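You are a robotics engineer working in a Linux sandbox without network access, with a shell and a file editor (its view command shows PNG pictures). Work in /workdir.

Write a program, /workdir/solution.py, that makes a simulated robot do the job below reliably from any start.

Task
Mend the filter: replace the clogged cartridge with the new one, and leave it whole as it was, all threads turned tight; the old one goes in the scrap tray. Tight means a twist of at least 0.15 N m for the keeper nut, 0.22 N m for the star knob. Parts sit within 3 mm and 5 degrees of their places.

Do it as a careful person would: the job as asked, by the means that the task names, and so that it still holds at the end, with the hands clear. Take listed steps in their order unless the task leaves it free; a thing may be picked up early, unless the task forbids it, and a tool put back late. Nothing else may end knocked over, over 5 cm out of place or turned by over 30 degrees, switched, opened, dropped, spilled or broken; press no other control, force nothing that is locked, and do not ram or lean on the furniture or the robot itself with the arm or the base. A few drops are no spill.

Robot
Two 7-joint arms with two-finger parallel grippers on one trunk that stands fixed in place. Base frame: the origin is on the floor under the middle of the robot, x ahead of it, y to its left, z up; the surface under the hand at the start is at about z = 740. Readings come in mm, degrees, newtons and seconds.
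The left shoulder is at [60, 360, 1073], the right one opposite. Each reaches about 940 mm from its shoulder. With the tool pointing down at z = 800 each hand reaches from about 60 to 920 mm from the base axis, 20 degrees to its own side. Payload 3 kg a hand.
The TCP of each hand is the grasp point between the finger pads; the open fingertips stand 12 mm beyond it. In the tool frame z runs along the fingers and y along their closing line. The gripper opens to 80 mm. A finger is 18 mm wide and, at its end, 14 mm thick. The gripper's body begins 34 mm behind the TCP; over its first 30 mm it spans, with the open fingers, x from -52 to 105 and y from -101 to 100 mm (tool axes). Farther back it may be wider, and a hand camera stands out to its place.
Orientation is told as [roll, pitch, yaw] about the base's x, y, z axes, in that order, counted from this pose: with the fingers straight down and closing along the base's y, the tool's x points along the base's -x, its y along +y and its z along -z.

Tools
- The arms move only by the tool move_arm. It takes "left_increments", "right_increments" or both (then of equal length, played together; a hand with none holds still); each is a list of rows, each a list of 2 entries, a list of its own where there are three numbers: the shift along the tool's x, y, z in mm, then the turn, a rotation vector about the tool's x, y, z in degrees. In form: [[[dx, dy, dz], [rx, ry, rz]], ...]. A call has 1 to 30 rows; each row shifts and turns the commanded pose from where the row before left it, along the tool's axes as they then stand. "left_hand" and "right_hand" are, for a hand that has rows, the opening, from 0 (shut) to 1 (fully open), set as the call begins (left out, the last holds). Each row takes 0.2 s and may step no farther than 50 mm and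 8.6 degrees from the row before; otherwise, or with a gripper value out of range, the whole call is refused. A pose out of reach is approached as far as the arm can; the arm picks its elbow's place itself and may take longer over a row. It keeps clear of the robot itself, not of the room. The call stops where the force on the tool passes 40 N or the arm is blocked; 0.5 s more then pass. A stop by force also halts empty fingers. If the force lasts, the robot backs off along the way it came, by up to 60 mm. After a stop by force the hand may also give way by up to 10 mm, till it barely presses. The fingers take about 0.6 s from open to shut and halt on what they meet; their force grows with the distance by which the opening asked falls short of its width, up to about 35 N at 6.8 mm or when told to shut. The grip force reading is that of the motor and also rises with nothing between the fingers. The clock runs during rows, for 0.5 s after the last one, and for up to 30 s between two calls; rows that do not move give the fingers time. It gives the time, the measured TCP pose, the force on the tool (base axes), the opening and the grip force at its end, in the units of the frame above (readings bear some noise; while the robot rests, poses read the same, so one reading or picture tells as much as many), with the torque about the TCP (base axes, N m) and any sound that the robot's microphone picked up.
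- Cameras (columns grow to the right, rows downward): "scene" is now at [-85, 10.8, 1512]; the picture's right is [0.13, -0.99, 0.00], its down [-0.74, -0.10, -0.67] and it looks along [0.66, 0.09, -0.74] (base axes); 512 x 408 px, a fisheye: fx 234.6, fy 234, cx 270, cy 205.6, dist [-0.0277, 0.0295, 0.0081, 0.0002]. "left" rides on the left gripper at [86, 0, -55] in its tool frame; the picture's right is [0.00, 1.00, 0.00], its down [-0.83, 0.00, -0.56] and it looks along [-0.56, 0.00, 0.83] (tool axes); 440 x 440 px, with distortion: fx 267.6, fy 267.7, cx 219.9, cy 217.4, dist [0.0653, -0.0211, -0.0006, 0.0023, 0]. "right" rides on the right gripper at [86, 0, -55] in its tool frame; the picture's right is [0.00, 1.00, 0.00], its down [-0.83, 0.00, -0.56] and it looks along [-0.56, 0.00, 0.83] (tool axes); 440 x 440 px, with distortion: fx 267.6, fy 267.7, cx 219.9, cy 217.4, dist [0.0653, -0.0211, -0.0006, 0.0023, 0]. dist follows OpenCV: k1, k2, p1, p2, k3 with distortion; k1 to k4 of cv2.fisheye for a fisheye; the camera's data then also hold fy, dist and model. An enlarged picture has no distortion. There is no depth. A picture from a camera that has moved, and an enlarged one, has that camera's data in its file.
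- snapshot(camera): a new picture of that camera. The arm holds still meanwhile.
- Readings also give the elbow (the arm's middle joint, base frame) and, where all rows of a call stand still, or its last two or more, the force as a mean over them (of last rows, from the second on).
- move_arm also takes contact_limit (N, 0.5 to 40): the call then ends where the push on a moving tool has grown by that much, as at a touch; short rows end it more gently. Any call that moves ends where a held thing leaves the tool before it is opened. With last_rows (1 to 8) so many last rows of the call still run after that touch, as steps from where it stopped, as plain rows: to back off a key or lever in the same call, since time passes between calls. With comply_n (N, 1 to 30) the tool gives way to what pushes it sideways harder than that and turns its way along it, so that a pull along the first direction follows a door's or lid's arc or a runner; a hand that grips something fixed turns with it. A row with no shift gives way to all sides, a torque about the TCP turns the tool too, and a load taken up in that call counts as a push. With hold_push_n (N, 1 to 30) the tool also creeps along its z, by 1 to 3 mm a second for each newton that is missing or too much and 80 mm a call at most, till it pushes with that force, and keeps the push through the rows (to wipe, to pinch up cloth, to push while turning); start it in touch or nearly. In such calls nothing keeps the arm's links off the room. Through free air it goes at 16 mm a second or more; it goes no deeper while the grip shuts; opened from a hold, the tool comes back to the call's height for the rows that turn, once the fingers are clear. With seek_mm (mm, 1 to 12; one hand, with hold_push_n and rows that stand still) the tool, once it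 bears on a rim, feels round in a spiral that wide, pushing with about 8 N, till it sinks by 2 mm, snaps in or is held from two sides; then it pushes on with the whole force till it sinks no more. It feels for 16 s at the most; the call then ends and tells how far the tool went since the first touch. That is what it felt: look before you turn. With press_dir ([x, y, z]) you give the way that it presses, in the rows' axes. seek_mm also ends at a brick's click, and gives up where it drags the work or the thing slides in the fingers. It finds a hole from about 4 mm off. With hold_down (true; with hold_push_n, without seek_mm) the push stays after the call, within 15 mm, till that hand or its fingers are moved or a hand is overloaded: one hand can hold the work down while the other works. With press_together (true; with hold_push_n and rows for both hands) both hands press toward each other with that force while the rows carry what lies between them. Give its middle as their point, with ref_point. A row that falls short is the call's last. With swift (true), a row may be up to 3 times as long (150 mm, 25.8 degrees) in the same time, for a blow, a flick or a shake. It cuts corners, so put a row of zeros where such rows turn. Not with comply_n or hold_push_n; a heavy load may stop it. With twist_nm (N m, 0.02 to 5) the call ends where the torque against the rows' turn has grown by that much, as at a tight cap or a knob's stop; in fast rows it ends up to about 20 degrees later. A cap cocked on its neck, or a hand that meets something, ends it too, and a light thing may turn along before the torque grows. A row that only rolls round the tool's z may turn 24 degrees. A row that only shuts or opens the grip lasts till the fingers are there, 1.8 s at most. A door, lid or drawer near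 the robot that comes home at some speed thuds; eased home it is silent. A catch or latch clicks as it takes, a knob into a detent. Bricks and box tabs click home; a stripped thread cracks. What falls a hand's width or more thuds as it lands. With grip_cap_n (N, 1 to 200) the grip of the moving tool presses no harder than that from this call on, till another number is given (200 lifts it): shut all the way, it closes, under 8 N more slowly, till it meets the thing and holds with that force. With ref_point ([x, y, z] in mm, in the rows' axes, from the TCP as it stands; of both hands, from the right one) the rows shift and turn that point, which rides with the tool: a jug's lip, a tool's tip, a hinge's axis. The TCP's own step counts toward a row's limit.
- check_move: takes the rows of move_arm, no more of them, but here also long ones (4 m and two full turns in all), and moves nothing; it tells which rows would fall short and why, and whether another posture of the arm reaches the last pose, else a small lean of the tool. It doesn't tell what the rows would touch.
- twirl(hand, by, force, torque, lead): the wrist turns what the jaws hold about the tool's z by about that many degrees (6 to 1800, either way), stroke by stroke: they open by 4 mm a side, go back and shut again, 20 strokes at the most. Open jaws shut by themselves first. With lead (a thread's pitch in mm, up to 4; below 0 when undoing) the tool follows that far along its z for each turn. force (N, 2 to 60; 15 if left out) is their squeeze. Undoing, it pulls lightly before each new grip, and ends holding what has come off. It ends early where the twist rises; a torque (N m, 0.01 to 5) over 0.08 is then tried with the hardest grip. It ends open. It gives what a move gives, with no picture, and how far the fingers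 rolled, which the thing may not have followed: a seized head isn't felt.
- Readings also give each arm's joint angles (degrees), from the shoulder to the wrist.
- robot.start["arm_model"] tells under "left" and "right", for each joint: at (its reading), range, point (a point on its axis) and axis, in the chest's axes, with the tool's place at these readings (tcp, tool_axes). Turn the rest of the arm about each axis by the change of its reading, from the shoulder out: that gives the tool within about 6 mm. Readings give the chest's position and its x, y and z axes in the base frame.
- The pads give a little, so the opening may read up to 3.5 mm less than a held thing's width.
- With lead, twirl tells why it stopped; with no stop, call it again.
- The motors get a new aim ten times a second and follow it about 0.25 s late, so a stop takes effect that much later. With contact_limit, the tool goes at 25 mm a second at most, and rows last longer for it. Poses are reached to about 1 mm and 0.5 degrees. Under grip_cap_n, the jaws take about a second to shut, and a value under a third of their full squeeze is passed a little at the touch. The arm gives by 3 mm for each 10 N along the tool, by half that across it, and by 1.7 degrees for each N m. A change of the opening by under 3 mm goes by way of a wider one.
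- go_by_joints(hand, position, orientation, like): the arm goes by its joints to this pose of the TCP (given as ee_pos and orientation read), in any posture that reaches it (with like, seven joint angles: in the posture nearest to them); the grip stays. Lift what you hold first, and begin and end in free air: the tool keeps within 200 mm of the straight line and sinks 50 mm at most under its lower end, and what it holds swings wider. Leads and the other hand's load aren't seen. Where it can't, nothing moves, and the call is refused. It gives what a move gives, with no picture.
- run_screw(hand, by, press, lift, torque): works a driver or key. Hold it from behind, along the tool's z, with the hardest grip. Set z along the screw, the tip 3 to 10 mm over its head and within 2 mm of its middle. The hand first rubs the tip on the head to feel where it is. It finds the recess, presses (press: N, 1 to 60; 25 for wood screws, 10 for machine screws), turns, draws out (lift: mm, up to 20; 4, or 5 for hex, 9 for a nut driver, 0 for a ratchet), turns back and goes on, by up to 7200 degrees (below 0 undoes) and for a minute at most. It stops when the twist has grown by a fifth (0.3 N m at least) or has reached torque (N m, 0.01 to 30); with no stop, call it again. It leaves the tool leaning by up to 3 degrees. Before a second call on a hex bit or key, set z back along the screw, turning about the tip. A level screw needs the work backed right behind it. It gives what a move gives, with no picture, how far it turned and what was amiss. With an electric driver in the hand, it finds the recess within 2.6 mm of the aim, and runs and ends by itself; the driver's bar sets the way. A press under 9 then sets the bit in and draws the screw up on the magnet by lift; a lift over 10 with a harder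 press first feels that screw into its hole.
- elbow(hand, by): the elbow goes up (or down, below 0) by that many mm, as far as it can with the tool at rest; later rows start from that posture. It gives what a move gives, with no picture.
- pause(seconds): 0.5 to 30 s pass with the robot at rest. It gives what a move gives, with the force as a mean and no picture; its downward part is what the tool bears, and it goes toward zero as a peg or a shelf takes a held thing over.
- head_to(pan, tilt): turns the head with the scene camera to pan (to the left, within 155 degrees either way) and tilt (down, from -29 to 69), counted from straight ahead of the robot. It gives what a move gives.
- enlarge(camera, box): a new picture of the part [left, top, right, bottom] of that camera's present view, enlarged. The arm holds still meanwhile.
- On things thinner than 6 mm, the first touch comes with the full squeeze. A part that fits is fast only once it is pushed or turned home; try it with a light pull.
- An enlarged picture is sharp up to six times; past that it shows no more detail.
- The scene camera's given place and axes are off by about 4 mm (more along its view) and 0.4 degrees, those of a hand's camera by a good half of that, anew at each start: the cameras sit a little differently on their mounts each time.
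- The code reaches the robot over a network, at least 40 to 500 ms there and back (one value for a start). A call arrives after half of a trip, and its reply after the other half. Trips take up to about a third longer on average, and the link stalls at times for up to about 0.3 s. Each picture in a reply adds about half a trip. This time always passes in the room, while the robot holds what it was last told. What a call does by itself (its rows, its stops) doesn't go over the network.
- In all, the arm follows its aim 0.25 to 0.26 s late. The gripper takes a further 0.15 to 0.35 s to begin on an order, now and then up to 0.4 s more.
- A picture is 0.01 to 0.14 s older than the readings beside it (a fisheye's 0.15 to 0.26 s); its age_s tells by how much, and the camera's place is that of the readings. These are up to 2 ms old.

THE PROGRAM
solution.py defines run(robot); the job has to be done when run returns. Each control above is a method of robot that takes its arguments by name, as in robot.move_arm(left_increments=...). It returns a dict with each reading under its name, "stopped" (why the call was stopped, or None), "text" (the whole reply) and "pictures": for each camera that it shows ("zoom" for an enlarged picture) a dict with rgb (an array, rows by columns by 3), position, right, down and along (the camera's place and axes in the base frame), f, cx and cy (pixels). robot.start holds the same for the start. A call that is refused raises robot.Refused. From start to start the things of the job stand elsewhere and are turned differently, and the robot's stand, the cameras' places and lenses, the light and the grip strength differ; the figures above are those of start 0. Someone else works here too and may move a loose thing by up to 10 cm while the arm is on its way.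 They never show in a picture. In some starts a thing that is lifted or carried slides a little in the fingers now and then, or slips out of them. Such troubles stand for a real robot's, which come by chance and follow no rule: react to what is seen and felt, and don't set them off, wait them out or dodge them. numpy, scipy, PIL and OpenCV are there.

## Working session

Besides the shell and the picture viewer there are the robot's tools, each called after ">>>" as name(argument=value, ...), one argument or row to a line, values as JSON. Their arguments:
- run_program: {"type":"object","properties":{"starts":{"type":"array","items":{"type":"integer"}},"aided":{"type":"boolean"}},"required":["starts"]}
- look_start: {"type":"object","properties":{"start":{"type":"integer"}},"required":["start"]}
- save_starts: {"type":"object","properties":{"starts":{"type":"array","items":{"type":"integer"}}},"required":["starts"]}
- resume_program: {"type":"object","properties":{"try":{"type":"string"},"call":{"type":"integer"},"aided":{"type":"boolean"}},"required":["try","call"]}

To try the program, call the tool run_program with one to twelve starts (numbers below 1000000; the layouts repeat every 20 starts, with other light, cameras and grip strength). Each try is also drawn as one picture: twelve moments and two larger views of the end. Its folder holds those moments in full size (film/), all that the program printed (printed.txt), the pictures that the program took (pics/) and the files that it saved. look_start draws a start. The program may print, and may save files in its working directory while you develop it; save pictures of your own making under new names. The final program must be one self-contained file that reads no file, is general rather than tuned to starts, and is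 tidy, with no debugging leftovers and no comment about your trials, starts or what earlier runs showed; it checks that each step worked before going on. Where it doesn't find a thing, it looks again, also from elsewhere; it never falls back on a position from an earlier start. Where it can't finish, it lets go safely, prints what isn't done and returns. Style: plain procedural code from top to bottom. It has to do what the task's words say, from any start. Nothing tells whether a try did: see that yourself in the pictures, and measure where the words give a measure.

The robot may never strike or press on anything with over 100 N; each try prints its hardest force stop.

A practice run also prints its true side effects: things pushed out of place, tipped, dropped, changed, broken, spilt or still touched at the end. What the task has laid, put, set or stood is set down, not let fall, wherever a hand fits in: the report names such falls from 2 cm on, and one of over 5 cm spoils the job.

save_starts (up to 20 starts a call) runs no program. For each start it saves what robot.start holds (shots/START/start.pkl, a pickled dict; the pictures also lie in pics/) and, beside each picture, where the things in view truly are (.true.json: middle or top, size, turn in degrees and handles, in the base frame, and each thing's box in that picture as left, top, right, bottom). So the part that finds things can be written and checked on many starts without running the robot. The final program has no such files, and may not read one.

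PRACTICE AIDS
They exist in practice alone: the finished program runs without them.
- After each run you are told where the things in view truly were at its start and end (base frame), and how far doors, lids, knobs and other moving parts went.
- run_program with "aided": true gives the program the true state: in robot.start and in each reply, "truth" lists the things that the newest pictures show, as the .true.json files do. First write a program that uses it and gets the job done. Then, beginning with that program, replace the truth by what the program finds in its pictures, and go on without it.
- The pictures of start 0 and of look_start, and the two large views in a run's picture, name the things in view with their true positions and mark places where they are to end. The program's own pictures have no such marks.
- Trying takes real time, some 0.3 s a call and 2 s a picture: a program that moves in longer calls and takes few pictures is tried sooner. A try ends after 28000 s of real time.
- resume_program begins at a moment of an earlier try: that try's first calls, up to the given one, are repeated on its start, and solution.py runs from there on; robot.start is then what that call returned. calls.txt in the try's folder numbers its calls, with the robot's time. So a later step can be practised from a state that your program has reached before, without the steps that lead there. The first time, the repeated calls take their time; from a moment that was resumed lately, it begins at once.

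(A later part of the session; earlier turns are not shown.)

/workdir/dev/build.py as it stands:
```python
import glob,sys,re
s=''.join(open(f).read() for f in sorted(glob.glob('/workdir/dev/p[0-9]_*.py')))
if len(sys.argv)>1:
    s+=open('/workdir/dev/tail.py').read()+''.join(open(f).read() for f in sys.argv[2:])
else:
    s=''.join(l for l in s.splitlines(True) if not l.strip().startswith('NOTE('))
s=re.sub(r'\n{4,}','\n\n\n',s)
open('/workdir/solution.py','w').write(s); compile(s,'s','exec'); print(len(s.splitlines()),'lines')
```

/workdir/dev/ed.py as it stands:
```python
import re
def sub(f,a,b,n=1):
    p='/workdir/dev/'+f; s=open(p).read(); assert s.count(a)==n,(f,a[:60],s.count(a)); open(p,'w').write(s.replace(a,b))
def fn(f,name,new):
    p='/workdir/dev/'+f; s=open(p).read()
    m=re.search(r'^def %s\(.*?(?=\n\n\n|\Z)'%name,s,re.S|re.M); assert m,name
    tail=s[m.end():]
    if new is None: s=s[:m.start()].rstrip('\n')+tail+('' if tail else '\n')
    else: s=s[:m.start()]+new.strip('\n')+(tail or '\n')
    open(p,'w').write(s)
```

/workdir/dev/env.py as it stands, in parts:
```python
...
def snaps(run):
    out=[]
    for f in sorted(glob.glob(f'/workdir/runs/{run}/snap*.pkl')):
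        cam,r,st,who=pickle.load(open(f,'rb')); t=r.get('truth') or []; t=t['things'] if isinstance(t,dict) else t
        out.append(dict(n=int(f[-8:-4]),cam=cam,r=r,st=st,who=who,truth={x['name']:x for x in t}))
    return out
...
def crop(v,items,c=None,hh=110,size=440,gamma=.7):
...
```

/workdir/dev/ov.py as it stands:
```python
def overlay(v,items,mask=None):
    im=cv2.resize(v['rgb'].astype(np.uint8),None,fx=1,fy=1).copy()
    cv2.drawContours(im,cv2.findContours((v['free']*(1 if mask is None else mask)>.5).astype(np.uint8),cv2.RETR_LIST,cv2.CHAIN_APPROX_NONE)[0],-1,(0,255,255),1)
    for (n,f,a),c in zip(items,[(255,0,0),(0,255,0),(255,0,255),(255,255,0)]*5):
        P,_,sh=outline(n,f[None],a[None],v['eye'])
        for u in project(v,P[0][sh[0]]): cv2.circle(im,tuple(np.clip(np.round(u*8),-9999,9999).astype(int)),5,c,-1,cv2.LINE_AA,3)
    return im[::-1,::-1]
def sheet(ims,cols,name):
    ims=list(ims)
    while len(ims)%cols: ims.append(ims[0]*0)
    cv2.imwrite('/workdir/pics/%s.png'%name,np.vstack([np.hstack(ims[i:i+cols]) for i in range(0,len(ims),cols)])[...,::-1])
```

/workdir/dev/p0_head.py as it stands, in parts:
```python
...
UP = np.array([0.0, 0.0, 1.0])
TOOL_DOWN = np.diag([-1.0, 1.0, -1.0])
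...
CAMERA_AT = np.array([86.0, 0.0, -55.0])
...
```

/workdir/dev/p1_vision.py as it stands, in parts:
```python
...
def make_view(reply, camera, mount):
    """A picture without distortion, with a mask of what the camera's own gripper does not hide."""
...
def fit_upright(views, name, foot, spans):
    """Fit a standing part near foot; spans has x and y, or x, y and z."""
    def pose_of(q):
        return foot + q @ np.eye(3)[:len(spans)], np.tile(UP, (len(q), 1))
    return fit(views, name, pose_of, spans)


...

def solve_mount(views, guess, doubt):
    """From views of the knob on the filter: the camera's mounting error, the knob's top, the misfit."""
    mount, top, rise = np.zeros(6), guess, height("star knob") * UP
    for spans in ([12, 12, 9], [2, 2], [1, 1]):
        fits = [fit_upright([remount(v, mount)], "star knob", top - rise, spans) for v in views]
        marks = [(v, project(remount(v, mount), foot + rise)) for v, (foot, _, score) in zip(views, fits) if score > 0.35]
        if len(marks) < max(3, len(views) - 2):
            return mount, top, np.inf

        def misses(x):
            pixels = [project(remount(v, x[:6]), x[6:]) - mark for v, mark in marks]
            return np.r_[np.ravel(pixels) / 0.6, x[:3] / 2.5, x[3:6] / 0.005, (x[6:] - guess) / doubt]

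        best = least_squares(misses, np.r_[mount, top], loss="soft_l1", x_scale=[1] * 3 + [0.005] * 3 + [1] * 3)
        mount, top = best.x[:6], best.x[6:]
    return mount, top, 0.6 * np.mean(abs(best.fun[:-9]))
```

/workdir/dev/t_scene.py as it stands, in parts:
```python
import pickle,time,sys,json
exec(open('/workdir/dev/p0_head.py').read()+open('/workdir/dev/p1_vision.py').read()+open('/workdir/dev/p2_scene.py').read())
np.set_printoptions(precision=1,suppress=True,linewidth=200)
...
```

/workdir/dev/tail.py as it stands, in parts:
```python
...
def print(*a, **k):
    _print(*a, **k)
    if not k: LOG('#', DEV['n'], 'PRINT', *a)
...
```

View /tmp/s137.png

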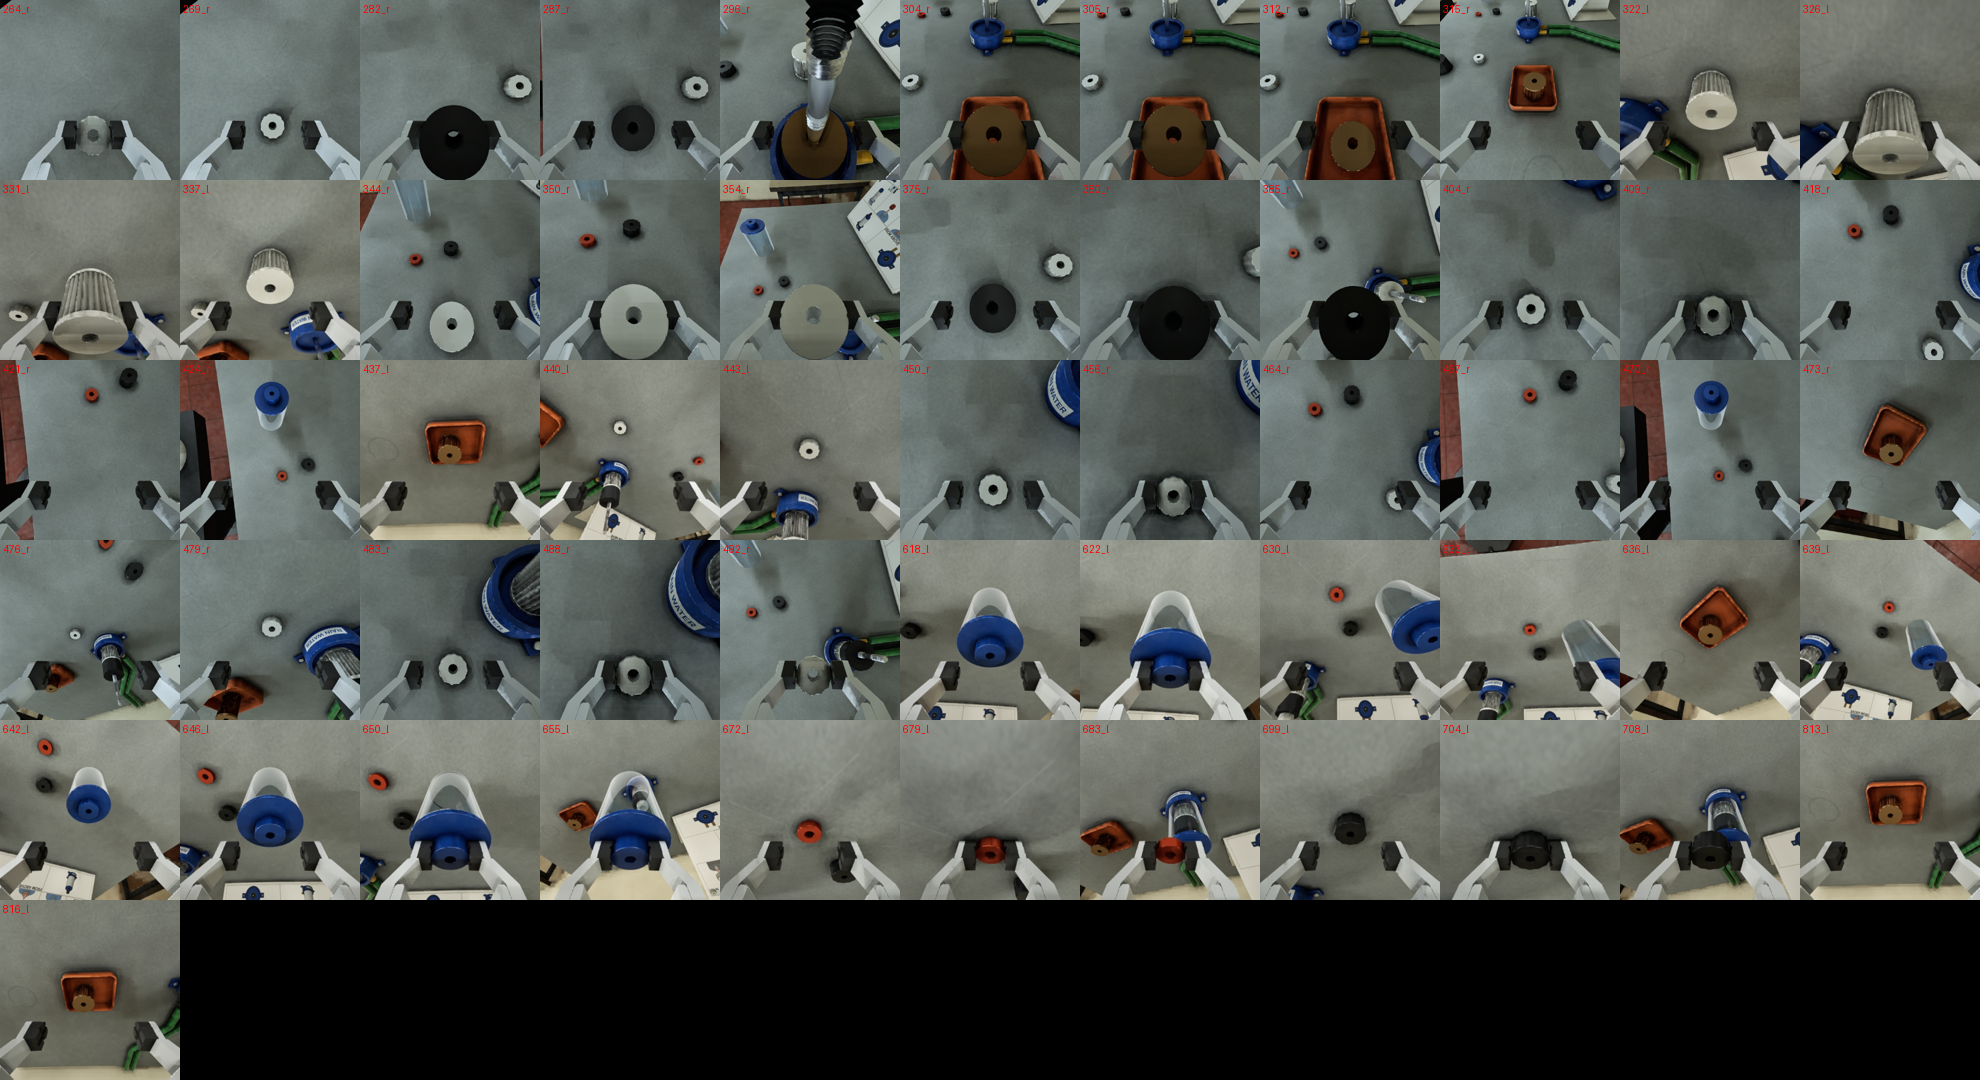

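```bash
cd /workdir && python3 - <<'E'
import glob,os
L=[l.split() for l in open('runs/027_start137/calls.txt') if l[0].isdigit()]
P=[os.path.basename(f)[:5] for f in sorted(glob.glob('runs/027_start137/pics/*.png')) if not os.path.basename(f).startswith('000')]
k=0;out=[];t=0
for l in L:
    s=l[-1][0]+'%.1f'%(float(l[1])-t); t=float(l[1])
    if l[-1]=='snapshot': s='\n'+l[0]+':'+P[k]; k+=1
    out.append(s)
for l in ' '.join(out).split('\n'):
    if l.split(':')[-1][:3] in ('409','450','456','483','488','622','655','672'): print(l[:200])
E
python3 dev/build.py dev
```

```text
360:409_r m2.1 c0.1 m2.5 m1.7 p2.6 c0.2 m1.8 
400:450_r m1.5 m2.3 m2.2 m1.6 
405:456_r m2.0 c0.2 m2.7 m1.6 p2.7 c0.1 m2.0 
432:483_r m2.8 m2.0 m1.6 
436:488_r m2.2 c0.2 m2.6 
564:622_l m2.1 c0.1 m2.3 m1.7 p2.6 c0.1 m1.7 
596:655_l c0.3 m1.8 m1.7 m3.1 m3.0 m3.2 m3.3 m1.4 m1.6 m1.3 m1.6 m1.1 m1.4 c0.2 m2.9 c0.1 
613:672_l m1.5 m1.1 m2.0 m2.4 m1.1 m1.4 
1562 lines
```

>>> run_program(
  starts=[137],
  aided=true,
)

```text
start 137: the program ran to its end; ended at 1464 s after 654 calls; force stops 0; side effects: none; picture: runs/028_start137/film.png
truly, at the start (base frame, mm): new cartridge middle [644.0, 245.0, 765.0], turned 127.0 degrees; carbon block middle [635.0, 100.0, 838.0], turned -90.0 degrees; filter bowl middle [635.0, 100.0, 833.0], turned -90.0 degrees; sealing collar middle [635.0, 100.0, 901.0], turned -90.0 degrees; star knob middle [635.0, 100.0, 914.0], turned -90.0 degrees; clogged cartridge middle [635.0, 100.0, 795.0], turned -90.0 degrees; scrap top [650.0, -170.0, 744.0], turned -90.0 degrees; scrap tray middle [650.0, -170.0, 752.0], turned -90.0 degrees
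truly, at the end (base frame, mm): new cartridge middle [635.0, 100.0, 795.0], turned 127.0 degrees; carbon block middle [635.0, 100.0, 838.0], turned -88.0 degrees; filter bowl middle [636.0, 99.0, 833.0], turned -130.0 degrees; star knob middle [635.0, 100.0, 914.0], turned -94.0 degrees; clogged cartridge middle [651.0, -185.0, 769.0], turned -84.0 degrees; scrap top [650.0, -170.0, 744.0], turned -90.0 degrees
Setback: the filter bowl slipped out of the fingers.
The keeper nut is tight: 0.41 N m.
The star knob is tight: 0.38 N m.
The filter is whole and tight, with the new cartridge; the clogged one is in the tray.
```

```bash
cd /workdir && python3 dev/build.py && cmp solution.py dev/good_026.py; cat > /tmp/h.py <<'E'
exec(open('/workdir/dev/env.py').read())
import os,re
first=True
for r in sorted(glob.glob('/workdir/runs/02[68]*')):
    run=os.path.basename(r); last=None; out=[]; prev=''
    for s in snaps(run):
        L=[l for l in s['r']['text'].split('\n') if l.startswith(('hardest','stops so far'))]
        if L and first and s['n']>300: print(L); first=False
        v=re.findall(r'[\d.]+',' '.join(L))
        if v!=last: out.append('%s@%d(%s)'%('/'.join(v),s['n'],prev)); last=v
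        prev=s['who'].split('<')[-1][:8]+':'+((s['st']['held'] or {}).get('name','')[:3])
    print(run[4:],' '.join(out[-3:]))
E
python3 /tmp/h.py | cut -c1-200
```

```text
1495 lines
start112 @5()
start120 @5()
start121 @5()
start122 @5()
start123 @5()
start124 @5()
start125 @5()
start126 @5()
start127 @5()
start128 @5()
start129 @5()
start130 @5()
start137 @5()
```

```bash
cd /workdir && grep -rhao "hardest press[^']*" runs/00*/log.txt runs/01*/log.txt runs/00*/printed.txt 2>/dev/null | sort | uniq -c | sort -rn | head -5; grep -h "STOP" runs/026_start120/log.txt | cut -c1-330 | sed -n '5,7p'
```

```text
    367 hardest press of base, trunk or arm so far: 44 N
263 616.2 feel_down<set_down<park r [419.0, -197.5, 764.6] [-0.1, 43.1, -97.3] F [-0.3, -0.6, 0.4] Tz 0.02 op 51.2 J [-4, 22, 18, 148, 99, 34, 13] STOP stopped in row 6 (right hand): the force on the tool changed by as much as was asked; the 
286 655.6 feel_down<set_down<scrap r [701.2, -287.3, 788.8] [-0.7, 68.0, -90.7] F [0.5, -0.6, 0.9] Tz 0.01 op 50.8 J [-16, 54, 9, 90, 63, 72, 38] STOP stopped in row 6 (right hand): the force on the tool changed by as much as was asked; the 
311 690.3 feel_down<set_down<park l [520.5, -1.5, 775.4] [-0.2, 0.0, -14.7] F [0.0, -0.1, 0.5] Tz -0.02 op 50.3 J [32, 34, 5, 117, -5, 27, 27] STOP stopped in row 8 (left hand): the force on the tool changed by as much as was asked; the c
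```

```bash
cd /workdir && cat > solution.py <<'E'
def run(robot):
    print(robot.start["stopped"], [l for l in robot.start["text"].split("\n") if l.startswith(("stops", "hardest"))])
E
```

```text
(no output)
```

>>> resume_program(
  try="027_start137",
  call=361,
)

```text
start 137: the program ran to its end; ended at 793 s after 0 calls; force stops 0; side effects: rf keeper is still touched; picture: runs/029_start137/film.png
truly, at the start (base frame, mm): new cartridge middle [644.0, 245.0, 765.0], turned 127.0 degrees; carbon block middle [635.0, 100.0, 838.0], turned -90.0 degrees; filter bowl middle [635.0, 100.0, 833.0], turned -90.0 degrees; sealing collar middle [635.0, 100.0, 901.0], turned -90.0 degrees; star knob middle [635.0, 100.0, 914.0], turned -90.0 degrees; clogged cartridge middle [635.0, 100.0, 795.0], turned -90.0 degrees; scrap top [650.0, -170.0, 744.0], turned -90.0 degrees; scrap tray middle [650.0, -170.0, 752.0], turned -90.0 degrees
truly, at the end (base frame, mm): new cartridge middle [635.0, 99.0, 795.0], turned 127.0 degrees; carbon block middle [635.0, 99.0, 838.0], turned -90.0 degrees; filter bowl middle [400.0, 420.0, 803.0], turned -90.0 degrees; sealing collar middle [399.0, 241.0, 744.0], turned -90.0 degrees; keeper nut middle [480.0, -59.0, 772.0], turned -13.0 degrees; star knob middle [480.0, 261.0, 748.0], turned -61.0 degrees; clogged cartridge middle [653.0, -184.0, 769.0], turned -81.0 degrees; scrap tray middle [650.0, -170.0, 752.0], turned -90.0 degrees
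None []
```

>>> resume_program(
  try="027_start137",
  call=563,
)

```text
start 137: the program ran to its end; ended at 1151 s after 0 calls; force stops 5, the hardest at 50 N; side effects: rf bowl is still touched; picture: runs/030_start137/film.png
truly, at the start (base frame, mm): new cartridge middle [644.0, 245.0, 765.0], turned 127.0 degrees; carbon block middle [635.0, 100.0, 838.0], turned -90.0 degrees; filter bowl middle [635.0, 100.0, 833.0], turned -90.0 degrees; sealing collar middle [635.0, 100.0, 901.0], turned -90.0 degrees; star knob middle [635.0, 100.0, 914.0], turned -90.0 degrees; clogged cartridge middle [635.0, 100.0, 795.0], turned -90.0 degrees; scrap top [650.0, -170.0, 744.0], turned -90.0 degrees; scrap tray middle [650.0, -170.0, 752.0], turned -90.0 degrees
truly, at the end (base frame, mm): new cartridge middle [635.0, 99.0, 795.0], turned 127.0 degrees; carbon block middle [635.0, 99.0, 838.0], turned -90.0 degrees; filter bowl middle [400.0, 418.0, 804.0], turned -91.0 degrees; sealing collar middle [399.0, 241.0, 744.0], turned -90.0 degrees; keeper nut middle [551.0, 101.0, 747.0], turned 3.0 degrees; star knob middle [480.0, 261.0, 748.0], turned -61.0 degrees; clogged cartridge middle [653.0, -184.0, 769.0], turned -81.0 degrees; scrap top [650.0, -170.0, 744.0], turned -90.0 degrees
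None ['stops so far: 5, the hardest at 50 N']
```

```bash
cd /workdir && python3 dev/build.py && cmp solution.py dev/good_026.py && cmp solution.py runs/027_start137/solution.py && echo same
```

```text
1495 lines
same
```

>>> run_program(
  starts=[141,142,143,144,145,146,147,148,149,150],
)

```text
start 141: the program ran to its end; ended at 1452 s after 641 calls; force stops 0; side effects: none; picture: runs/031_start141/film.png
truly, at the start (base frame, mm): new cartridge middle [714.0, 367.0, 765.0], turned 49.0 degrees; carbon block middle [685.0, 50.0, 838.0], turned -90.0 degrees; filter bowl middle [685.0, 50.0, 833.0], turned -90.0 degrees; sealing collar middle [685.0, 50.0, 901.0], turned -90.0 degrees; star knob middle [685.0, 50.0, 914.0], turned -90.0 degrees; clogged cartridge middle [685.0, 50.0, 795.0], turned -90.0 degrees; scrap top [700.0, -220.0, 744.0], turned -90.0 degrees
truly, at the end (base frame, mm): new cartridge middle [684.0, 51.0, 795.0], turned 49.0 degrees; carbon block middle [684.0, 50.0, 838.0], turned -90.0 degrees; filter bowl middle [685.0, 51.0, 833.0], turned -113.0 degrees; star knob middle [685.0, 50.0, 914.0], turned -95.0 degrees; clogged cartridge middle [702.0, -236.0, 769.0], turned -83.0 degrees; scrap top [700.0, -220.0, 744.0], turned -90.0 degrees
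The keeper nut is tight: 0.35 N m.
The star knob is tight: 0.38 N m.
The filter is whole and tight, with the new cartridge; the clogged one is in the tray.

start 142: the program ran to its end; ended at 1660 s after 773 calls; force stops 0; side effects: none; picture: runs/031_start142/film.png
truly, at the start (base frame, mm): new cartridge middle [711.0, 150.0, 765.0], turned -49.0 degrees; carbon block middle [685.0, 50.0, 838.0], turned -90.0 degrees; filter bowl middle [685.0, 50.0, 833.0], turned -90.0 degrees; sealing collar middle [685.0, 50.0, 901.0], turned -90.0 degrees; star knob middle [685.0, 50.0, 914.0], turned -90.0 degrees; clogged cartridge middle [685.0, 50.0, 795.0], turned -90.0 degrees; scrap top [700.0, -220.0, 744.0], turned -90.0 degrees
truly, at the end (base frame, mm): new cartridge middle [685.0, 50.0, 795.0], turned -51.0 degrees; carbon block middle [684.0, 50.0, 838.0], turned -91.0 degrees; filter bowl middle [685.0, 50.0, 833.0], turned -113.0 degrees; star knob middle [685.0, 50.0, 914.0], turned -93.0 degrees; clogged cartridge middle [699.0, -236.0, 769.0], turned -83.0 degrees; scrap top [700.0, -220.0, 744.0], turned -90.0 degrees
Setback: the left camera's views of the star knob do not agree.
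Setback: the left camera's views of the star knob do not agree.
The keeper nut is tight: 0.37 N m.
The star knob is tight: 0.39 N m.
The filter is whole and tight, with the new cartridge; the clogged one is in the tray.

start 143: the program ran to its end; ended at 1568 s after 757 calls; force stops 0; side effects: none; picture: runs/031_start143/film.png
truly, at the start (base frame, mm): new cartridge middle [744.0, 147.0, 765.0], turned -101.0 degrees; carbon block middle [685.0, 0.0, 838.0], turned -90.0 degrees; filter bowl middle [685.0, 0.0, 833.0], turned -90.0 degrees; sealing collar middle [685.0, 0.0, 901.0], turned -90.0 degrees; keeper nut middle [685.0, 0.0, 863.0], turned -90.0 degrees; star knob middle [685.0, 0.0, 914.0], turned -90.0 degrees; clogged cartridge middle [685.0, 0.0, 795.0], turned -90.0 degrees; scrap top [700.0, -270.0, 744.0], turned -90.0 degrees; scrap tray middle [700.0, -270.0, 752.0], turned -90.0 degrees
truly, at the end (base frame, mm): new cartridge middle [684.0, -1.0, 795.0], turned -101.0 degrees; carbon block middle [684.0, 1.0, 838.0], turned 18.0 degrees; filter bowl middle [686.0, 0.0, 833.0], turned -111.0 degrees; sealing collar middle [685.0, 0.0, 901.0], turned -102.0 degrees; star knob middle [685.0, 0.0, 914.0], turned -82.0 degrees; clogged cartridge middle [699.0, -285.0, 769.0], turned -83.0 degrees; scrap top [700.0, -270.0, 744.0], turned -90.0 degrees
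Setback: the carbon block slipped out of the fingers.
Setback: the carbon block slipped out of the fingers.
The keeper nut is tight: 0.31 N m.
The star knob is tight: 0.41 N m.
The filter is whole and tight, with the new cartridge; the clogged one is in the tray.

start 144: the program ran to its end; ended at 1888 s after 751 calls; force stops 0; side effects: none; picture: runs/031_start144/film.png
truly, at the start (base frame, mm): new cartridge middle [678.0, 384.0, 765.0], turned -104.0 degrees; carbon block middle [685.0, 100.0, 838.0], turned -90.0 degrees; filter bowl middle [685.0, 100.0, 833.0], turned -90.0 degrees; sealing collar middle [685.0, 100.0, 901.0], turned -90.0 degrees; star knob middle [685.0, 100.0, 914.0], turned -90.0 degrees; clogged cartridge middle [685.0, 100.0, 795.0], turned -90.0 degrees; scrap top [700.0, -170.0, 744.0], turned -90.0 degrees
truly, at the end (base frame, mm): new cartridge middle [686.0, 99.0, 795.0], turned -105.0 degrees; carbon block middle [685.0, 101.0, 838.0], turned -87.0 degrees; filter bowl middle [685.0, 99.0, 833.0], turned -119.0 degrees; star knob middle [685.0, 100.0, 914.0], turned -107.0 degrees; clogged cartridge middle [702.0, -187.0, 769.0], turned -85.0 degrees; scrap top [700.0, -170.0, 744.0], turned -90.0 degrees
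Setback: the clogged cartridge slipped out of the fingers.
Setback: the keeper nut slipped out of the fingers.
The keeper nut is tight: 0.31 N m.
Setback: the fingers did not get the star knob.
The star knob is tight: 0.38 N m.
The filter is whole and tight, with the new cartridge; the clogged one is in the tray.

start 145: the program ran to its end; ended at 1667 s after 651 calls; force stops 0; side effects: none; picture: runs/031_start145/film.png
truly, at the start (base frame, mm): new cartridge middle [512.0, 215.0, 765.0], turned -130.0 degrees; carbon block middle [635.0, 150.0, 838.0], turned -90.0 degrees; filter bowl middle [635.0, 150.0, 833.0], turned -90.0 degrees; sealing collar middle [635.0, 150.0, 901.0], turned -90.0 degrees; star knob middle [635.0, 150.0, 914.0], turned -90.0 degrees; clogged cartridge middle [635.0, 150.0, 795.0], turned -90.0 degrees; scrap top [650.0, -120.0, 744.0], turned -90.0 degrees
truly, at the end (base frame, mm): new cartridge middle [636.0, 150.0, 795.0], turned -130.0 degrees; carbon block middle [636.0, 150.0, 838.0], turned -86.0 degrees; filter bowl middle [634.0, 151.0, 833.0], turned -125.0 degrees; star knob middle [635.0, 150.0, 914.0], turned -93.0 degrees; clogged cartridge middle [650.0, -135.0, 769.0], turned -78.0 degrees; scrap top [650.0, -120.0, 744.0], turned -90.0 degrees
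The keeper nut is tight: 0.34 N m.
Setback: the filter bowl slipped out of the fingers.
The star knob is tight: 0.40 N m.
The filter is whole and tight, with the new cartridge; the clogged one is in the tray.

start 146: the program ran to its end; ended at 1454 s after 602 calls; force stops 0; side effects: none; picture: runs/031_start146/film.png
truly, at the start (base frame, mm): new cartridge middle [625.0, 236.0, 765.0], turned -62.0 degrees; carbon block middle [635.0, 50.0, 838.0], turned -90.0 degrees; filter bowl middle [635.0, 50.0, 833.0], turned -90.0 degrees; sealing collar middle [635.0, 50.0, 901.0], turned -90.0 degrees; star knob middle [635.0, 50.0, 914.0], turned -90.0 degrees; clogged cartridge middle [635.0, 50.0, 795.0], turned -90.0 degrees; scrap top [650.0, -220.0, 744.0], turned -90.0 degrees; scrap tray middle [650.0, -220.0, 752.0], turned -90.0 degrees; leaflet middle [836.0, 374.0, 873.0], turned -76.0 degrees
truly, at the end (base frame, mm): new cartridge middle [635.0, 50.0, 795.0], turned -62.0 degrees; carbon block middle [635.0, 51.0, 838.0], turned -90.0 degrees; filter bowl middle [635.0, 49.0, 833.0], turned -122.0 degrees; star knob middle [635.0, 50.0, 914.0], turned -97.0 degrees; clogged cartridge middle [651.0, -235.0, 769.0], turned -83.0 degrees; scrap top [650.0, -220.0, 744.0], turned -90.0 degrees
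The keeper nut is tight: 0.35 N m.
The star knob is tight: 0.48 N m.
The filter is whole and tight, with the new cartridge; the clogged one is in the tray.

start 147: the program ran to its end; ended at 1463 s after 635 calls; force stops 0; side effects: none; picture: runs/031_start147/film.png
truly, at the start (base frame, mm): new cartridge middle [812.0, 176.0, 765.0], turned -159.0 degrees; carbon block middle [735.0, 50.0, 838.0], turned -90.0 degrees; filter bowl middle [735.0, 50.0, 833.0], turned -90.0 degrees; sealing collar middle [735.0, 50.0, 901.0], turned -90.0 degrees; star knob middle [735.0, 50.0, 914.0], turned -90.0 degrees; clogged cartridge middle [735.0, 50.0, 795.0], turned -90.0 degrees; scrap top [750.0, -220.0, 744.0], turned -90.0 degrees
truly, at the end (base frame, mm): new cartridge middle [735.0, 50.0, 795.0], turned -160.0 degrees; carbon block middle [736.0, 51.0, 838.0], turned -90.0 degrees; filter bowl middle [734.0, 50.0, 833.0], turned -118.0 degrees; star knob middle [735.0, 50.0, 914.0], turned -85.0 degrees; clogged cartridge middle [752.0, -235.0, 769.0], turned -83.0 degrees; scrap top [750.0, -220.0, 744.0], turned -90.0 degrees
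The keeper nut is tight: 0.40 N m.
The star knob is tight: 0.42 N m.
The filter is whole and tight, with the new cartridge; the clogged one is in the tray.

start 148: the program ran to its end; ended at 1435 s after 623 calls; force stops 0; side effects: none; picture: runs/031_start148/film.png
truly, at the start (base frame, mm): new cartridge middle [792.0, 146.0, 765.0], turned 12.0 degrees; carbon block middle [635.0, 50.0, 838.0], turned -90.0 degrees; filter bowl middle [635.0, 50.0, 833.0], turned -90.0 degrees; sealing collar middle [635.0, 50.0, 901.0], turned -90.0 degrees; star knob middle [635.0, 50.0, 914.0], turned -90.0 degrees; clogged cartridge middle [635.0, 50.0, 795.0], turned -90.0 degrees; scrap top [650.0, -220.0, 744.0], turned -90.0 degrees; scrap tray middle [650.0, -220.0, 752.0], turned -90.0 degrees
truly, at the end (base frame, mm): new cartridge middle [635.0, 51.0, 795.0], turned 12.0 degrees; carbon block middle [635.0, 50.0, 838.0], turned -91.0 degrees; filter bowl middle [636.0, 50.0, 833.0], turned -116.0 degrees; star knob middle [635.0, 50.0, 914.0], turned -85.0 degrees; clogged cartridge middle [648.0, -235.0, 769.0], turned -83.0 degrees; scrap top [650.0, -220.0, 744.0], turned -90.0 degrees
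The keeper nut is tight: 0.43 N m.
The star knob is tight: 0.43 N m.
The filter is whole and tight, with the new cartridge; the clogged one is in the tray.

start 149: the program ran to its end; ended at 1544 s after 675 calls; force stops 0; side effects: none; picture: runs/031_start149/film.png
truly, at the start (base frame, mm): new cartridge middle [627.0, 226.0, 765.0], turned -162.0 degrees; carbon block middle [635.0, 50.0, 838.0], turned -90.0 degrees; filter bowl middle [635.0, 50.0, 833.0], turned -90.0 degrees; sealing collar middle [635.0, 50.0, 901.0], turned -90.0 degrees; star knob middle [635.0, 50.0, 914.0], turned -90.0 degrees; clogged cartridge middle [635.0, 50.0, 795.0], turned -90.0 degrees; scrap top [650.0, -220.0, 744.0], turned -90.0 degrees; scrap tray middle [650.0, -220.0, 752.0], turned -90.0 degrees
truly, at the end (base frame, mm): new cartridge middle [636.0, 50.0, 795.0], turned -161.0 degrees; carbon block middle [636.0, 51.0, 838.0], turned -89.0 degrees; filter bowl middle [635.0, 50.0, 833.0], turned -121.0 degrees; star knob middle [635.0, 50.0, 914.0], turned -78.0 degrees; clogged cartridge middle [652.0, -235.0, 769.0], turned -83.0 degrees; scrap top [650.0, -220.0, 744.0], turned -90.0 degrees
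The keeper nut is tight: 0.32 N m.
The star knob is tight: 0.41 N m.
The filter is whole and tight, with the new cartridge; the clogged one is in the tray.

start 150: the program ran to its end; ended at 1440 s after 645 calls; force stops 0; side effects: none; picture: runs/031_start150/film.png
truly, at the start (base frame, mm): new cartridge middle [684.0, 368.0, 765.0], turned 132.0 degrees; carbon block middle [635.0, 50.0, 838.0], turned -90.0 degrees; filter bowl middle [635.0, 50.0, 833.0], turned -90.0 degrees; sealing collar middle [635.0, 50.0, 901.0], turned -90.0 degrees; star knob middle [635.0, 50.0, 914.0], turned -90.0 degrees; clogged cartridge middle [635.0, 50.0, 795.0], turned -90.0 degrees; scrap top [650.0, -220.0, 744.0], turned -90.0 degrees; scrap tray middle [650.0, -220.0, 752.0], turned -90.0 degrees; leaflet middle [872.0, 393.0, 873.0], turned -81.0 degrees
truly, at the end (base frame, mm): new cartridge middle [635.0, 49.0, 795.0], turned 132.0 degrees; carbon block middle [635.0, 51.0, 838.0], turned -91.0 degrees; filter bowl middle [635.0, 50.0, 833.0], turned -121.0 degrees; star knob middle [635.0, 50.0, 914.0], turned -88.0 degrees; clogged cartridge middle [652.0, -236.0, 769.0], turned -84.0 degrees; scrap top [650.0, -220.0, 744.0], turned -90.0 degrees
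The keeper nut is tight: 0.42 N m.
The star knob is tight: 0.39 N m.
The filter is whole and tight, with the new cartridge; the clogged one is in the tray.
```

```bash
cd /workdir && cat > dev/t_cal.py <<'E'
exec(open('/workdir/dev/env.py').read())
from PIL import Image
import os
TOOLCAM=np.array([[0,1,0],[-0.83,0,-0.56],[-0.56,0,0.83]]).T; TOOLCAM/=np.linalg.norm(TOOLCAM,axis=0)
def picview(f,opening=80):
    hand='left' if 'left' in f else 'right'
    pic=json.load(open(f[:-3]+'json')); pic['rgb']=np.array(Image.open(f).convert('RGB'))
    A=np.stack([pic['right'],pic['down'],pic['along']],1)@TOOLCAM.T
    turn=Rotation.from_matrix(A@TOOL_DOWN.T).as_euler('xyz',degrees=True); tcp=np.array(pic['position'])-A@CAMERA_AT
    v=make_view({'pictures':{hand:pic},hand+'_ee_pos':tcp,hand+'_orientation':turn,hand+'_opening':opening},hand,np.zeros(6))
    return dict(v,tcp=tcp,turn=turn,file=os.path.basename(f))
def groups(run,n):
    fs=[f for f in sorted(glob.glob(f'/workdir/runs/{run}/pics/*.png')) if not os.path.basename(f).startswith('000')]
    G=[(k,list(g)[:8]) for k,g in itertools.groupby(fs,key=lambda f:f.split('_')[-1][:-4]) if k!='scene']
    return G[:n]
if __name__=='__main__':
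    top=np.array([685,50,922.]); rows=[]
    for k,fs in groups('031_start142',6):
        V=[picview(f) for f in fs]; guess=np.mean([v['tcp'] for v in V[2:]],0)-32*UP
        F=[fit_upright([v],'star knob',guess-16*UP,[12,12,9]) for v in V]
        m,t,mis=solve_mount(V,guess,10)
        print(k,len(V),'guess err',guess-top,'scores',np.array([f[2] for f in F]),'mount',m*[1,1,1,57,57,57],t-top,round(mis,2))
        if k=='left' and len(rows)<1: rows.append(np.hstack([crop(v,[('star knob',top-16*UP,UP),('star knob',f[0],UP)],size=220,hh=90) for v,f in zip(V,F)]))
    cv2.imwrite('/tmp/v.png',np.vstack(rows)[...,::-1])
E
python3 dev/t_cal.py
```

```text
right 8 guess err [ 1.55  2.49 -2.83] scores [0.54 0.5  0.5  0.5  0.59 0.55 0.56 0.66] mount [-1.59 -0.33 -4.32 -0.21  0.11 -0.01] [-0.34  0.28  1.45] 0.26
left 8 guess err [ 2.44  1.93 -3.05] scores [0.56 0.5  0.54 0.6  0.59 0.55 0.64 0.59] mount [ 0.14 -0.21  1.77 -0.28  0.08 -0.18] [ 0.54 -0.09 -0.49] 0.21
right 8 guess err [ 1.57  2.75 -3.28] scores [0.6  0.5  0.5  0.45 0.56 0.58 0.58 0.68] mount [-1.68 -0.92 -1.95 -0.13  0.15  0.2 ] [-0.3   0.44 -0.03] 0.44
left 8 guess err [ 2.22  2.15 -3.1 ] scores [0.54 0.51 0.55 0.61 0.59 0.56 0.63 0.6 ] mount [ 0.12 -0.14  1.96 -0.2   0.12 -0.1 ] [ 0.53 -0.07 -0.45] 0.21
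right 8 guess err [ 1.48  2.27 -2.86] scores [0.58 0.49 0.54 0.47 0.59 0.56 0.56 0.67] mount [-1.62 -0.97 -1.74 -0.2   0.15  0.18] [-0.08  0.39  0.21] 0.26
left 8 guess err [ 1.84  1.84 -2.83] scores [0.55 0.46 0.57 0.59 0.59 0.54 0.65 0.64] mount [ 0.37 -0.42  0.99 -0.3   0.01 -0.13] [ 0.47  0.01 -0.13] 0.29
```

View /tmp/v.png

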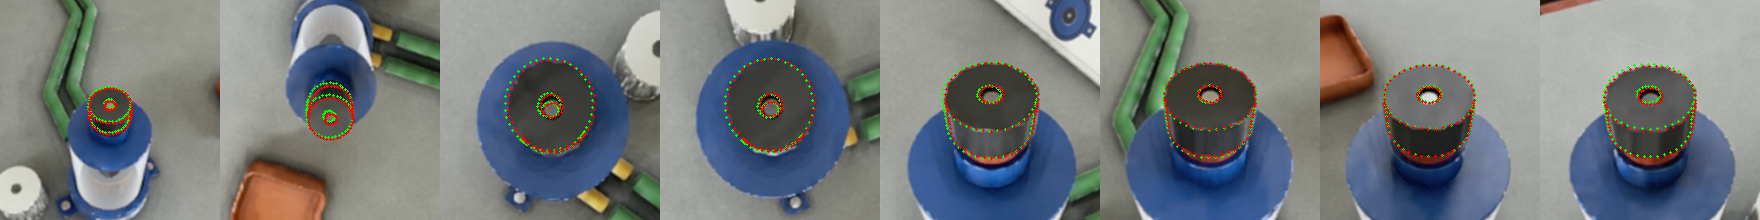

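```bash
cd /workdir && cat > /tmp/c.py <<'E'
__name__='x'; exec(open('/workdir/dev/t_cal.py').read())
top=np.array([685,50,922.]); G=groups('031_start142',4); rng=np.random.default_rng(0)
_f=fit_upright; S=[]
def fit_upright(*a):
    r=_f(*a); S.append((r[2],*(r[0]+16*UP-top))); return r
shown=0
for k,fs in G[1::2]:
    V=[picview(f) for f in fs]; g0=np.mean([v['tcp'] for v in V[2:]],0)-32*UP; out=[]
    for i in range(10):
        S.clear(); g=g0+rng.normal(0,.8,3); m,t,mis=solve_mount(V,g,10); out.append(round(float(mis),2))
        if mis>1.2 and shown<2:
            shown+=1; print('guess',g-top,'mount',m*[1,1,1,57,57,57],t-top); print(np.array(S[:8]).T); print(np.array(S)[8:,0])
    print(out)
E
timeout 550 python3 /tmp/c.py
```

```text
guess [ 3.49  2.69 -3.61] mount [  0.26  -8.51 -18.65  -0.06   0.05  -0.05] [ 0.16 -0.4  -6.93]
[[ 0.56  0.45  0.54  0.6   0.59  0.55  0.64  0.59]
 [-2.36 -4.71  0.72  0.95  1.14  1.32 -0.06  0.72]
 [ 0.5  14.69  0.77  0.04  0.53 -0.84 -0.43  0.23]
 [ 0.87 -9.35 -2.31 -1.19 -1.2  -1.44 -0.86 -0.65]]
[0.26 0.4  0.23 0.24 0.29 0.26 0.31 0.27]
guess [ 0.58  1.76 -4.04] mount [  0.25  -8.53 -18.67  -0.06   0.06  -0.06] [ 0.16 -0.38 -7.02]
[[  0.56   0.44   0.54   0.6    0.59   0.55   0.64   0.59]
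 [ -1.6   -4.43   0.7    0.98   1.07   0.64  -0.04   0.77]
 [  0.12  13.76   0.79   0.07   0.35  -0.45  -0.41   0.2 ]
 [ -0.31 -11.16  -2.4   -1.28  -0.99  -0.85  -0.88  -0.6 ]]
[0.27 0.41 0.23 0.24 0.29 0.26 0.31 0.27]
[0.24, 0.2, inf, 0.23, inf, 0.21, inf, 0.21, 0.4, 0.2]
[0.39, 0.22, 0.38, 0.22, 0.21, 0.23, inf, 0.22, 0.21, 0.22]
```

```bash
cd /workdir && python3 - <<'E'
exec(open('dev/ed.py').read())
s=open('dev/p1_vision.py').read()
open('/tmp/old_mount.py','w').write(s[s.index('def solve_mount'):].split('\n\n\n')[0].replace('def solve_mount','def old_mount'))
sub('p1_vision.py','return np.r_[np.ravel(pixels) / 0.6, x[:3]','return np.r_[np.arcsinh(np.ravel(pixels) / 0.6), x[:3]')
sub('p1_vision.py','np.r_[mount, top], loss="soft_l1", x_scale','np.r_[mount, top], x_scale')
sub('p1_vision.py','0.6 * np.mean(abs(best.fun[:-9]))','0.6 * np.mean(abs(np.sinh(best.fun[:-9])))')
E
cat > /tmp/c2.py <<'E'
__name__='x'; exec(open('/workdir/dev/t_cal.py').read()); exec(open('/tmp/old_mount.py').read())
part=int(sys.argv[1]); rng=np.random.default_rng(part); R=[]
runs=[os.path.basename(r) for p in ('023','024','027','031') for r in sorted(glob.glob('/workdir/runs/'+p+'_*'))]
for run in runs[part::2]+['031_start142']*6:
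    for k,fs in groups(run,2):
        V=[picview(f) for f in fs]; near=[v['tcp'] for v in V if abs(v['tcp'][2]-954)<12]
        g0=np.median(near,0)-32*UP; top=np.array([round((g0[0]-35)/50)*50+35,round(g0[1]/50)*50,922.])
        g=g0+rng.normal(0,1,3); row=[run,k]
        for f in (old_mount,solve_mount):
            m,t,mis=f(V,g,10); row.append(np.r_[m[:3],t-top,mis])
        R.append(row)
pickle.dump(R,open(f'/tmp/c2_{part}.pkl','wb'))
E
export OMP_NUM_THREADS=1; python3 /tmp/c2.py 0 & python3 /tmp/c2.py 1; wait
python3 - <<'E'
import pickle,numpy as np
np.set_printoptions(precision=2,suppress=True,linewidth=200)
R=pickle.load(open('/tmp/c2_0.pkl','rb'))+pickle.load(open('/tmp/c2_1.pkl','rb'))
for i,n in ((2,'old'),(3,'new')):
    A=np.array([r[i] for r in R]); ok=A[:,6]<1.2
    print(n,len(A),'rejected',(~ok).sum(),'rms',np.sqrt((A[ok,3:6]**2).mean(0)),'max',abs(A[ok,3:6]).max(0),'misfit',np.percentile(A[ok,6],[50,95,100]))
for r in R:
    if r[3][6]>0.7 or abs(r[3][3:6]).max()>1.8: print(r[0],r[1],r[2],r[3])
E
```

```text
numpy/_core/fromnumeric.py:3860: RuntimeWarning: Mean of empty slice.
  return _methods._mean(a, axis=axis, dtype=dtype,
numpy/_core/_methods.py:144: RuntimeWarning: invalid value encountered in scalar divide
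  ret = ret.dtype.type(ret / rcount)
Traceback (most recent call last):
  File "/tmp/c2.py", line 7, in <module>
    g0=np.median(near,0)-32*UP; top=np.array([round((g0[0]-35)/50)*50+35,round(g0[1]/50)*50,922.])
                                              ~~~~~^^^^^^^^^^^^^^^
ValueError: cannot convert float NaN to integer
Traceback (most recent call last):
  File "<stdin>", line 3, in <module>
FileNotFoundError: [Errno 2] No such file or directory: '/tmp/c2_1.pkl'
```

```bash
cd /workdir && cat > /tmp/c3.py <<'E'
__name__='x'; exec(open('/workdir/dev/t_cal.py').read())
runs=[os.path.basename(r) for p in ('023','024','027','031') for r in sorted(glob.glob('/workdir/runs/'+p+'_*'))]
for run in runs:
    for k,fs in groups(run,2):
        z=np.array([picview(f)['tcp'][2] for f in fs])
        if len(fs)!=8 or abs(np.median(z[2:])-954)>6: print(run,k,[os.path.basename(f)[:4] for f in fs],z)
E
python3 /tmp/c3.py
```

```text
023_start102 right ['009_', '014_', '017_', '021_', '024_', '028_', '031_', '035_'] [1083.64 1038.36  962.24  960.73  962.33  960.77  962.13  962.41]
023_start102 left ['044_', '048_', '051_', '055_', '058_', '062_', '065_', '069_'] [1090.15 1045.22  961.95  961.52  961.87  962.64  960.79  962.33]
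023_start104 right ['009_', '014_', '017_', '021_', '024_', '028_', '031_', '035_'] [1084.38 1039.99  966.45  965.8   966.16  966.54  965.73  965.41]
023_start104 left ['044_', '048_', '051_', '055_', '058_', '062_', '065_', '069_'] [1097.8  1048.16  965.13  966.35  967.13  966.64  965.45  967.97]
023_start107 right ['010_', '014_', '017_', '021_', '024_', '028_', '032_'] [1083.45 1039.17  962.2   963.9   962.7   963.41  962.43]
023_start107 left ['040_', '044_', '047_', '051_', '054_', '058_', '061_', '065_'] [1092.9  1047.55  963.65  963.53  964.13  963.9   963.98  963.18]
023_start109 right ['009_', '013_', '016_', '020_', '023_', '027_', '030_', '034_'] [1083.81 1039.84  960.38  961.91  960.82  962.48  960.97  961.03]
023_start109 left ['043_', '047_', '050_', '054_', '057_', '061_', '064_', '068_'] [1090.68 1045.06  961.09  960.08  961.6   960.96  961.86  961.58]
024_start110 right ['009_', '013_', '016_', '020_', '023_', '027_', '030_', '034_'] [1082.66 1039.66  959.29  961.56  959.97  959.23  960.71  960.82]
024_start110 left ['043_', '047_', '050_', '054_', '057_', '061_', '064_', '068_'] [1090.54 1044.26  959.36  959.53  960.98  960.72  960.6   961.33]
024_start111 right ['010_', '013_', '017_', '020_', '023_', '028_'] [1038.28 1040.13  959.25  960.07  960.71  959.27]
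024_start111 left ['035_', '039_', '042_', '046_', '049_', '053_', '056_', '060_'] [1087.89 1044.66  961.23  958.96  961.36  959.17  960.44  960.83]
024_start115 right ['009_', '013_', '016_', '020_', '023_', '027_', '030_', '034_'] [1084.18 1038.05  960.89  962.56  961.7   963.46  960.94  962.07]
024_start115 left ['043_', '047_', '050_', '054_', '057_', '061_', '064_', '068_'] [1091.36 1047.51  961.04  961.44  962.02  960.72  962.63  962.9 ]
024_start117 right ['012_', '016_', '019_', '023_', '026_', '030_', '033_', '037_'] [1084.36 1038.23  963.22  963.84  964.46  964.2   963.89  964.71]
024_start117 left ['046_', '050_', '053_', '057_', '060_', '064_', '067_', '071_'] [1093.13 1048.58  964.39  963.69  963.55  963.88  963.32  964.05]
027_start131 right ['009_', '013_', '017_', '020_', '023_', '028_'] [1039.8  1038.7   957.74  956.58  958.53  956.98]
027_start132 right ['009_', '013_', '016_', '020_', '023_', '027_', '030_', '034_'] [1083.13 1040.43  961.17  962.79  962.35  962.56  961.56  962.58]
027_start132 left ['043_', '047_', '050_', '054_', '057_', '061_', '064_', '068_'] [1091.87 1045.68  960.72  961.11  962.38  961.93  962.44  960.17]
027_start134 right ['009_', '013_', '016_', '020_', '023_', '027_', '030_', '034_'] [1084.74 1039.3   962.14  962.3   961.89  962.21  961.77  962.07]
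027_start134 left ['043_', '047_', '050_', '054_', '057_', '061_', '064_', '068_'] [1091.49 1045.99  961.58  961.9   962.9   961.7   962.68  962.41]
027_start135 right ['009_', '013_', '016_', '020_', '023_', '027_', '030_', '034_'] [1082.68 1040.77  962.01  962.1   962.64  961.94  961.92  962.48]
027_start135 left ['043_', '047_', '050_', '054_', '057_', '061_', '064_', '068_'] [1092.39 1047.    960.87  963.16  962.79  962.3   962.22  962.19]
027_start136 right ['010_', '014_', '017_', '021_', '024_', '028_', '031_', '035_'] [1083.86 1038.21  968.46  969.92  968.73  971.21  969.08  969.29]
027_start136 left ['044_', '048_', '051_', '055_', '058_', '062_', '065_', '069_'] [1095.65 1056.12  967.64  970.48  969.    969.23  969.62  968.8 ]
031_start143 right ['009_', '013_', '016_', '020_', '023_', '027_', '030_', '034_'] [1082.44 1041.17  961.78  960.28  961.38  961.49  961.63  961.76]
031_start143 left ['043_', '047_', '050_', '054_', '057_', '061_', '064_', '068_'] [1090.72 1045.53  963.05  959.26  962.74  960.87  960.56  962.53]
031_start147 right ['009_', '013_', '016_', '020_', '023_', '026_', '031_'] [1083.99 1039.51  963.1   962.9   962.5   961.6   963.3 ]
031_start147 left ['038_', '042_', '045_', '049_', '052_', '056_', '059_', '063_'] [1090.9  1046.52  962.79  962.9   962.85  963.04  963.24  962.33]
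031_start149 right ['009_', '014_', '017_', '021_', '024_', '028_', '031_', '035_'] [1082.54 1039.81  964.97  963.41  965.34  964.89  965.68  965.63]
031_start149 left ['044_', '048_', '051_', '055_', '058_', '062_', '065_', '069_'] [1095.91 1048.82  962.52  965.41  966.45  965.17  963.19  964.51]
031_start150 right ['009_', '013_', '016_', '020_', '023_', '027_', '030_', '034_'] [1083.64 1038.35  964.67  964.46  965.06  964.66  964.11  963.51]
031_start150 left ['043_', '047_', '050_', '054_', '057_', '061_', '064_', '068_'] [1091.92 1049.94  963.69  966.33  963.83  965.22  964.27  964.73]
```

```bash
cd /workdir && sed -i "s/abs(v\['tcp'\]\[2\]-954)<12/v['tcp'][2]<1000/" /tmp/c2.py; export OMP_NUM_THREADS=1; python3 /tmp/c2.py 0 & python3 /tmp/c2.py 1; wait
cat > /tmp/c4.py <<'E'
import pickle,numpy as np
np.set_printoptions(precision=2,suppress=True,linewidth=200)
R=pickle.load(open('/tmp/c2_0.pkl','rb'))+pickle.load(open('/tmp/c2_1.pkl','rb'))
for i,n in ((2,'old'),(3,'new')):
    A=np.array([r[i] for r in R]); ok=A[:,6]<1.2
    print(n,len(A),'rejected',(~ok).sum(),'rms',np.sqrt((A[ok,3:6]**2).mean(0)),'max',abs(A[ok,3:6]).max(0),'misfit',np.percentile(A[ok,6],[50,95,100]))
for r in R:
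    if r[3][6]>0.7 or abs(r[3][3:6]).max()>1.8: print(r[0],r[1],r[2],r[3])
E
python3 /tmp/c4.py
```

```text
old 104 rejected 4 rms [0.5  0.5  0.85] max [1.33 1.46 2.08] misfit [0.29 0.47 0.79]
new 104 rejected 0 rms [0.5  0.5  0.98] max [1.16 1.27 2.95] misfit [0.34 0.46 0.58]
023_start102 right [-0.91 -0.2   0.52 -0.15 -0.03  1.7   0.36] [-1.02  0.25  0.82 -0.17 -0.02  1.88  0.36]
027_start137 right [-2.78 -0.27 -0.51  0.06 -0.17  1.56  0.41] [-2.91  0.29 -0.94  0.06 -0.12  2.02  0.48]
031_start145 right [ 0.1  -1.16 -4.74  0.01  0.42  2.08  0.26] [ 0.17 -0.76 -4.56 -0.    0.42  2.25  0.27]
024_start111 right [0.22 0.44 1.69 1.33 0.59 1.63 0.79] [0.01 0.35 0.38 1.16 0.87 2.95 0.57]
031_start148 right [ 1.15 -0.75 -7.66  0.16  0.1   1.95  0.23] [ 1.06  0.47 -4.78  0.12  0.17  2.65  0.39]
```

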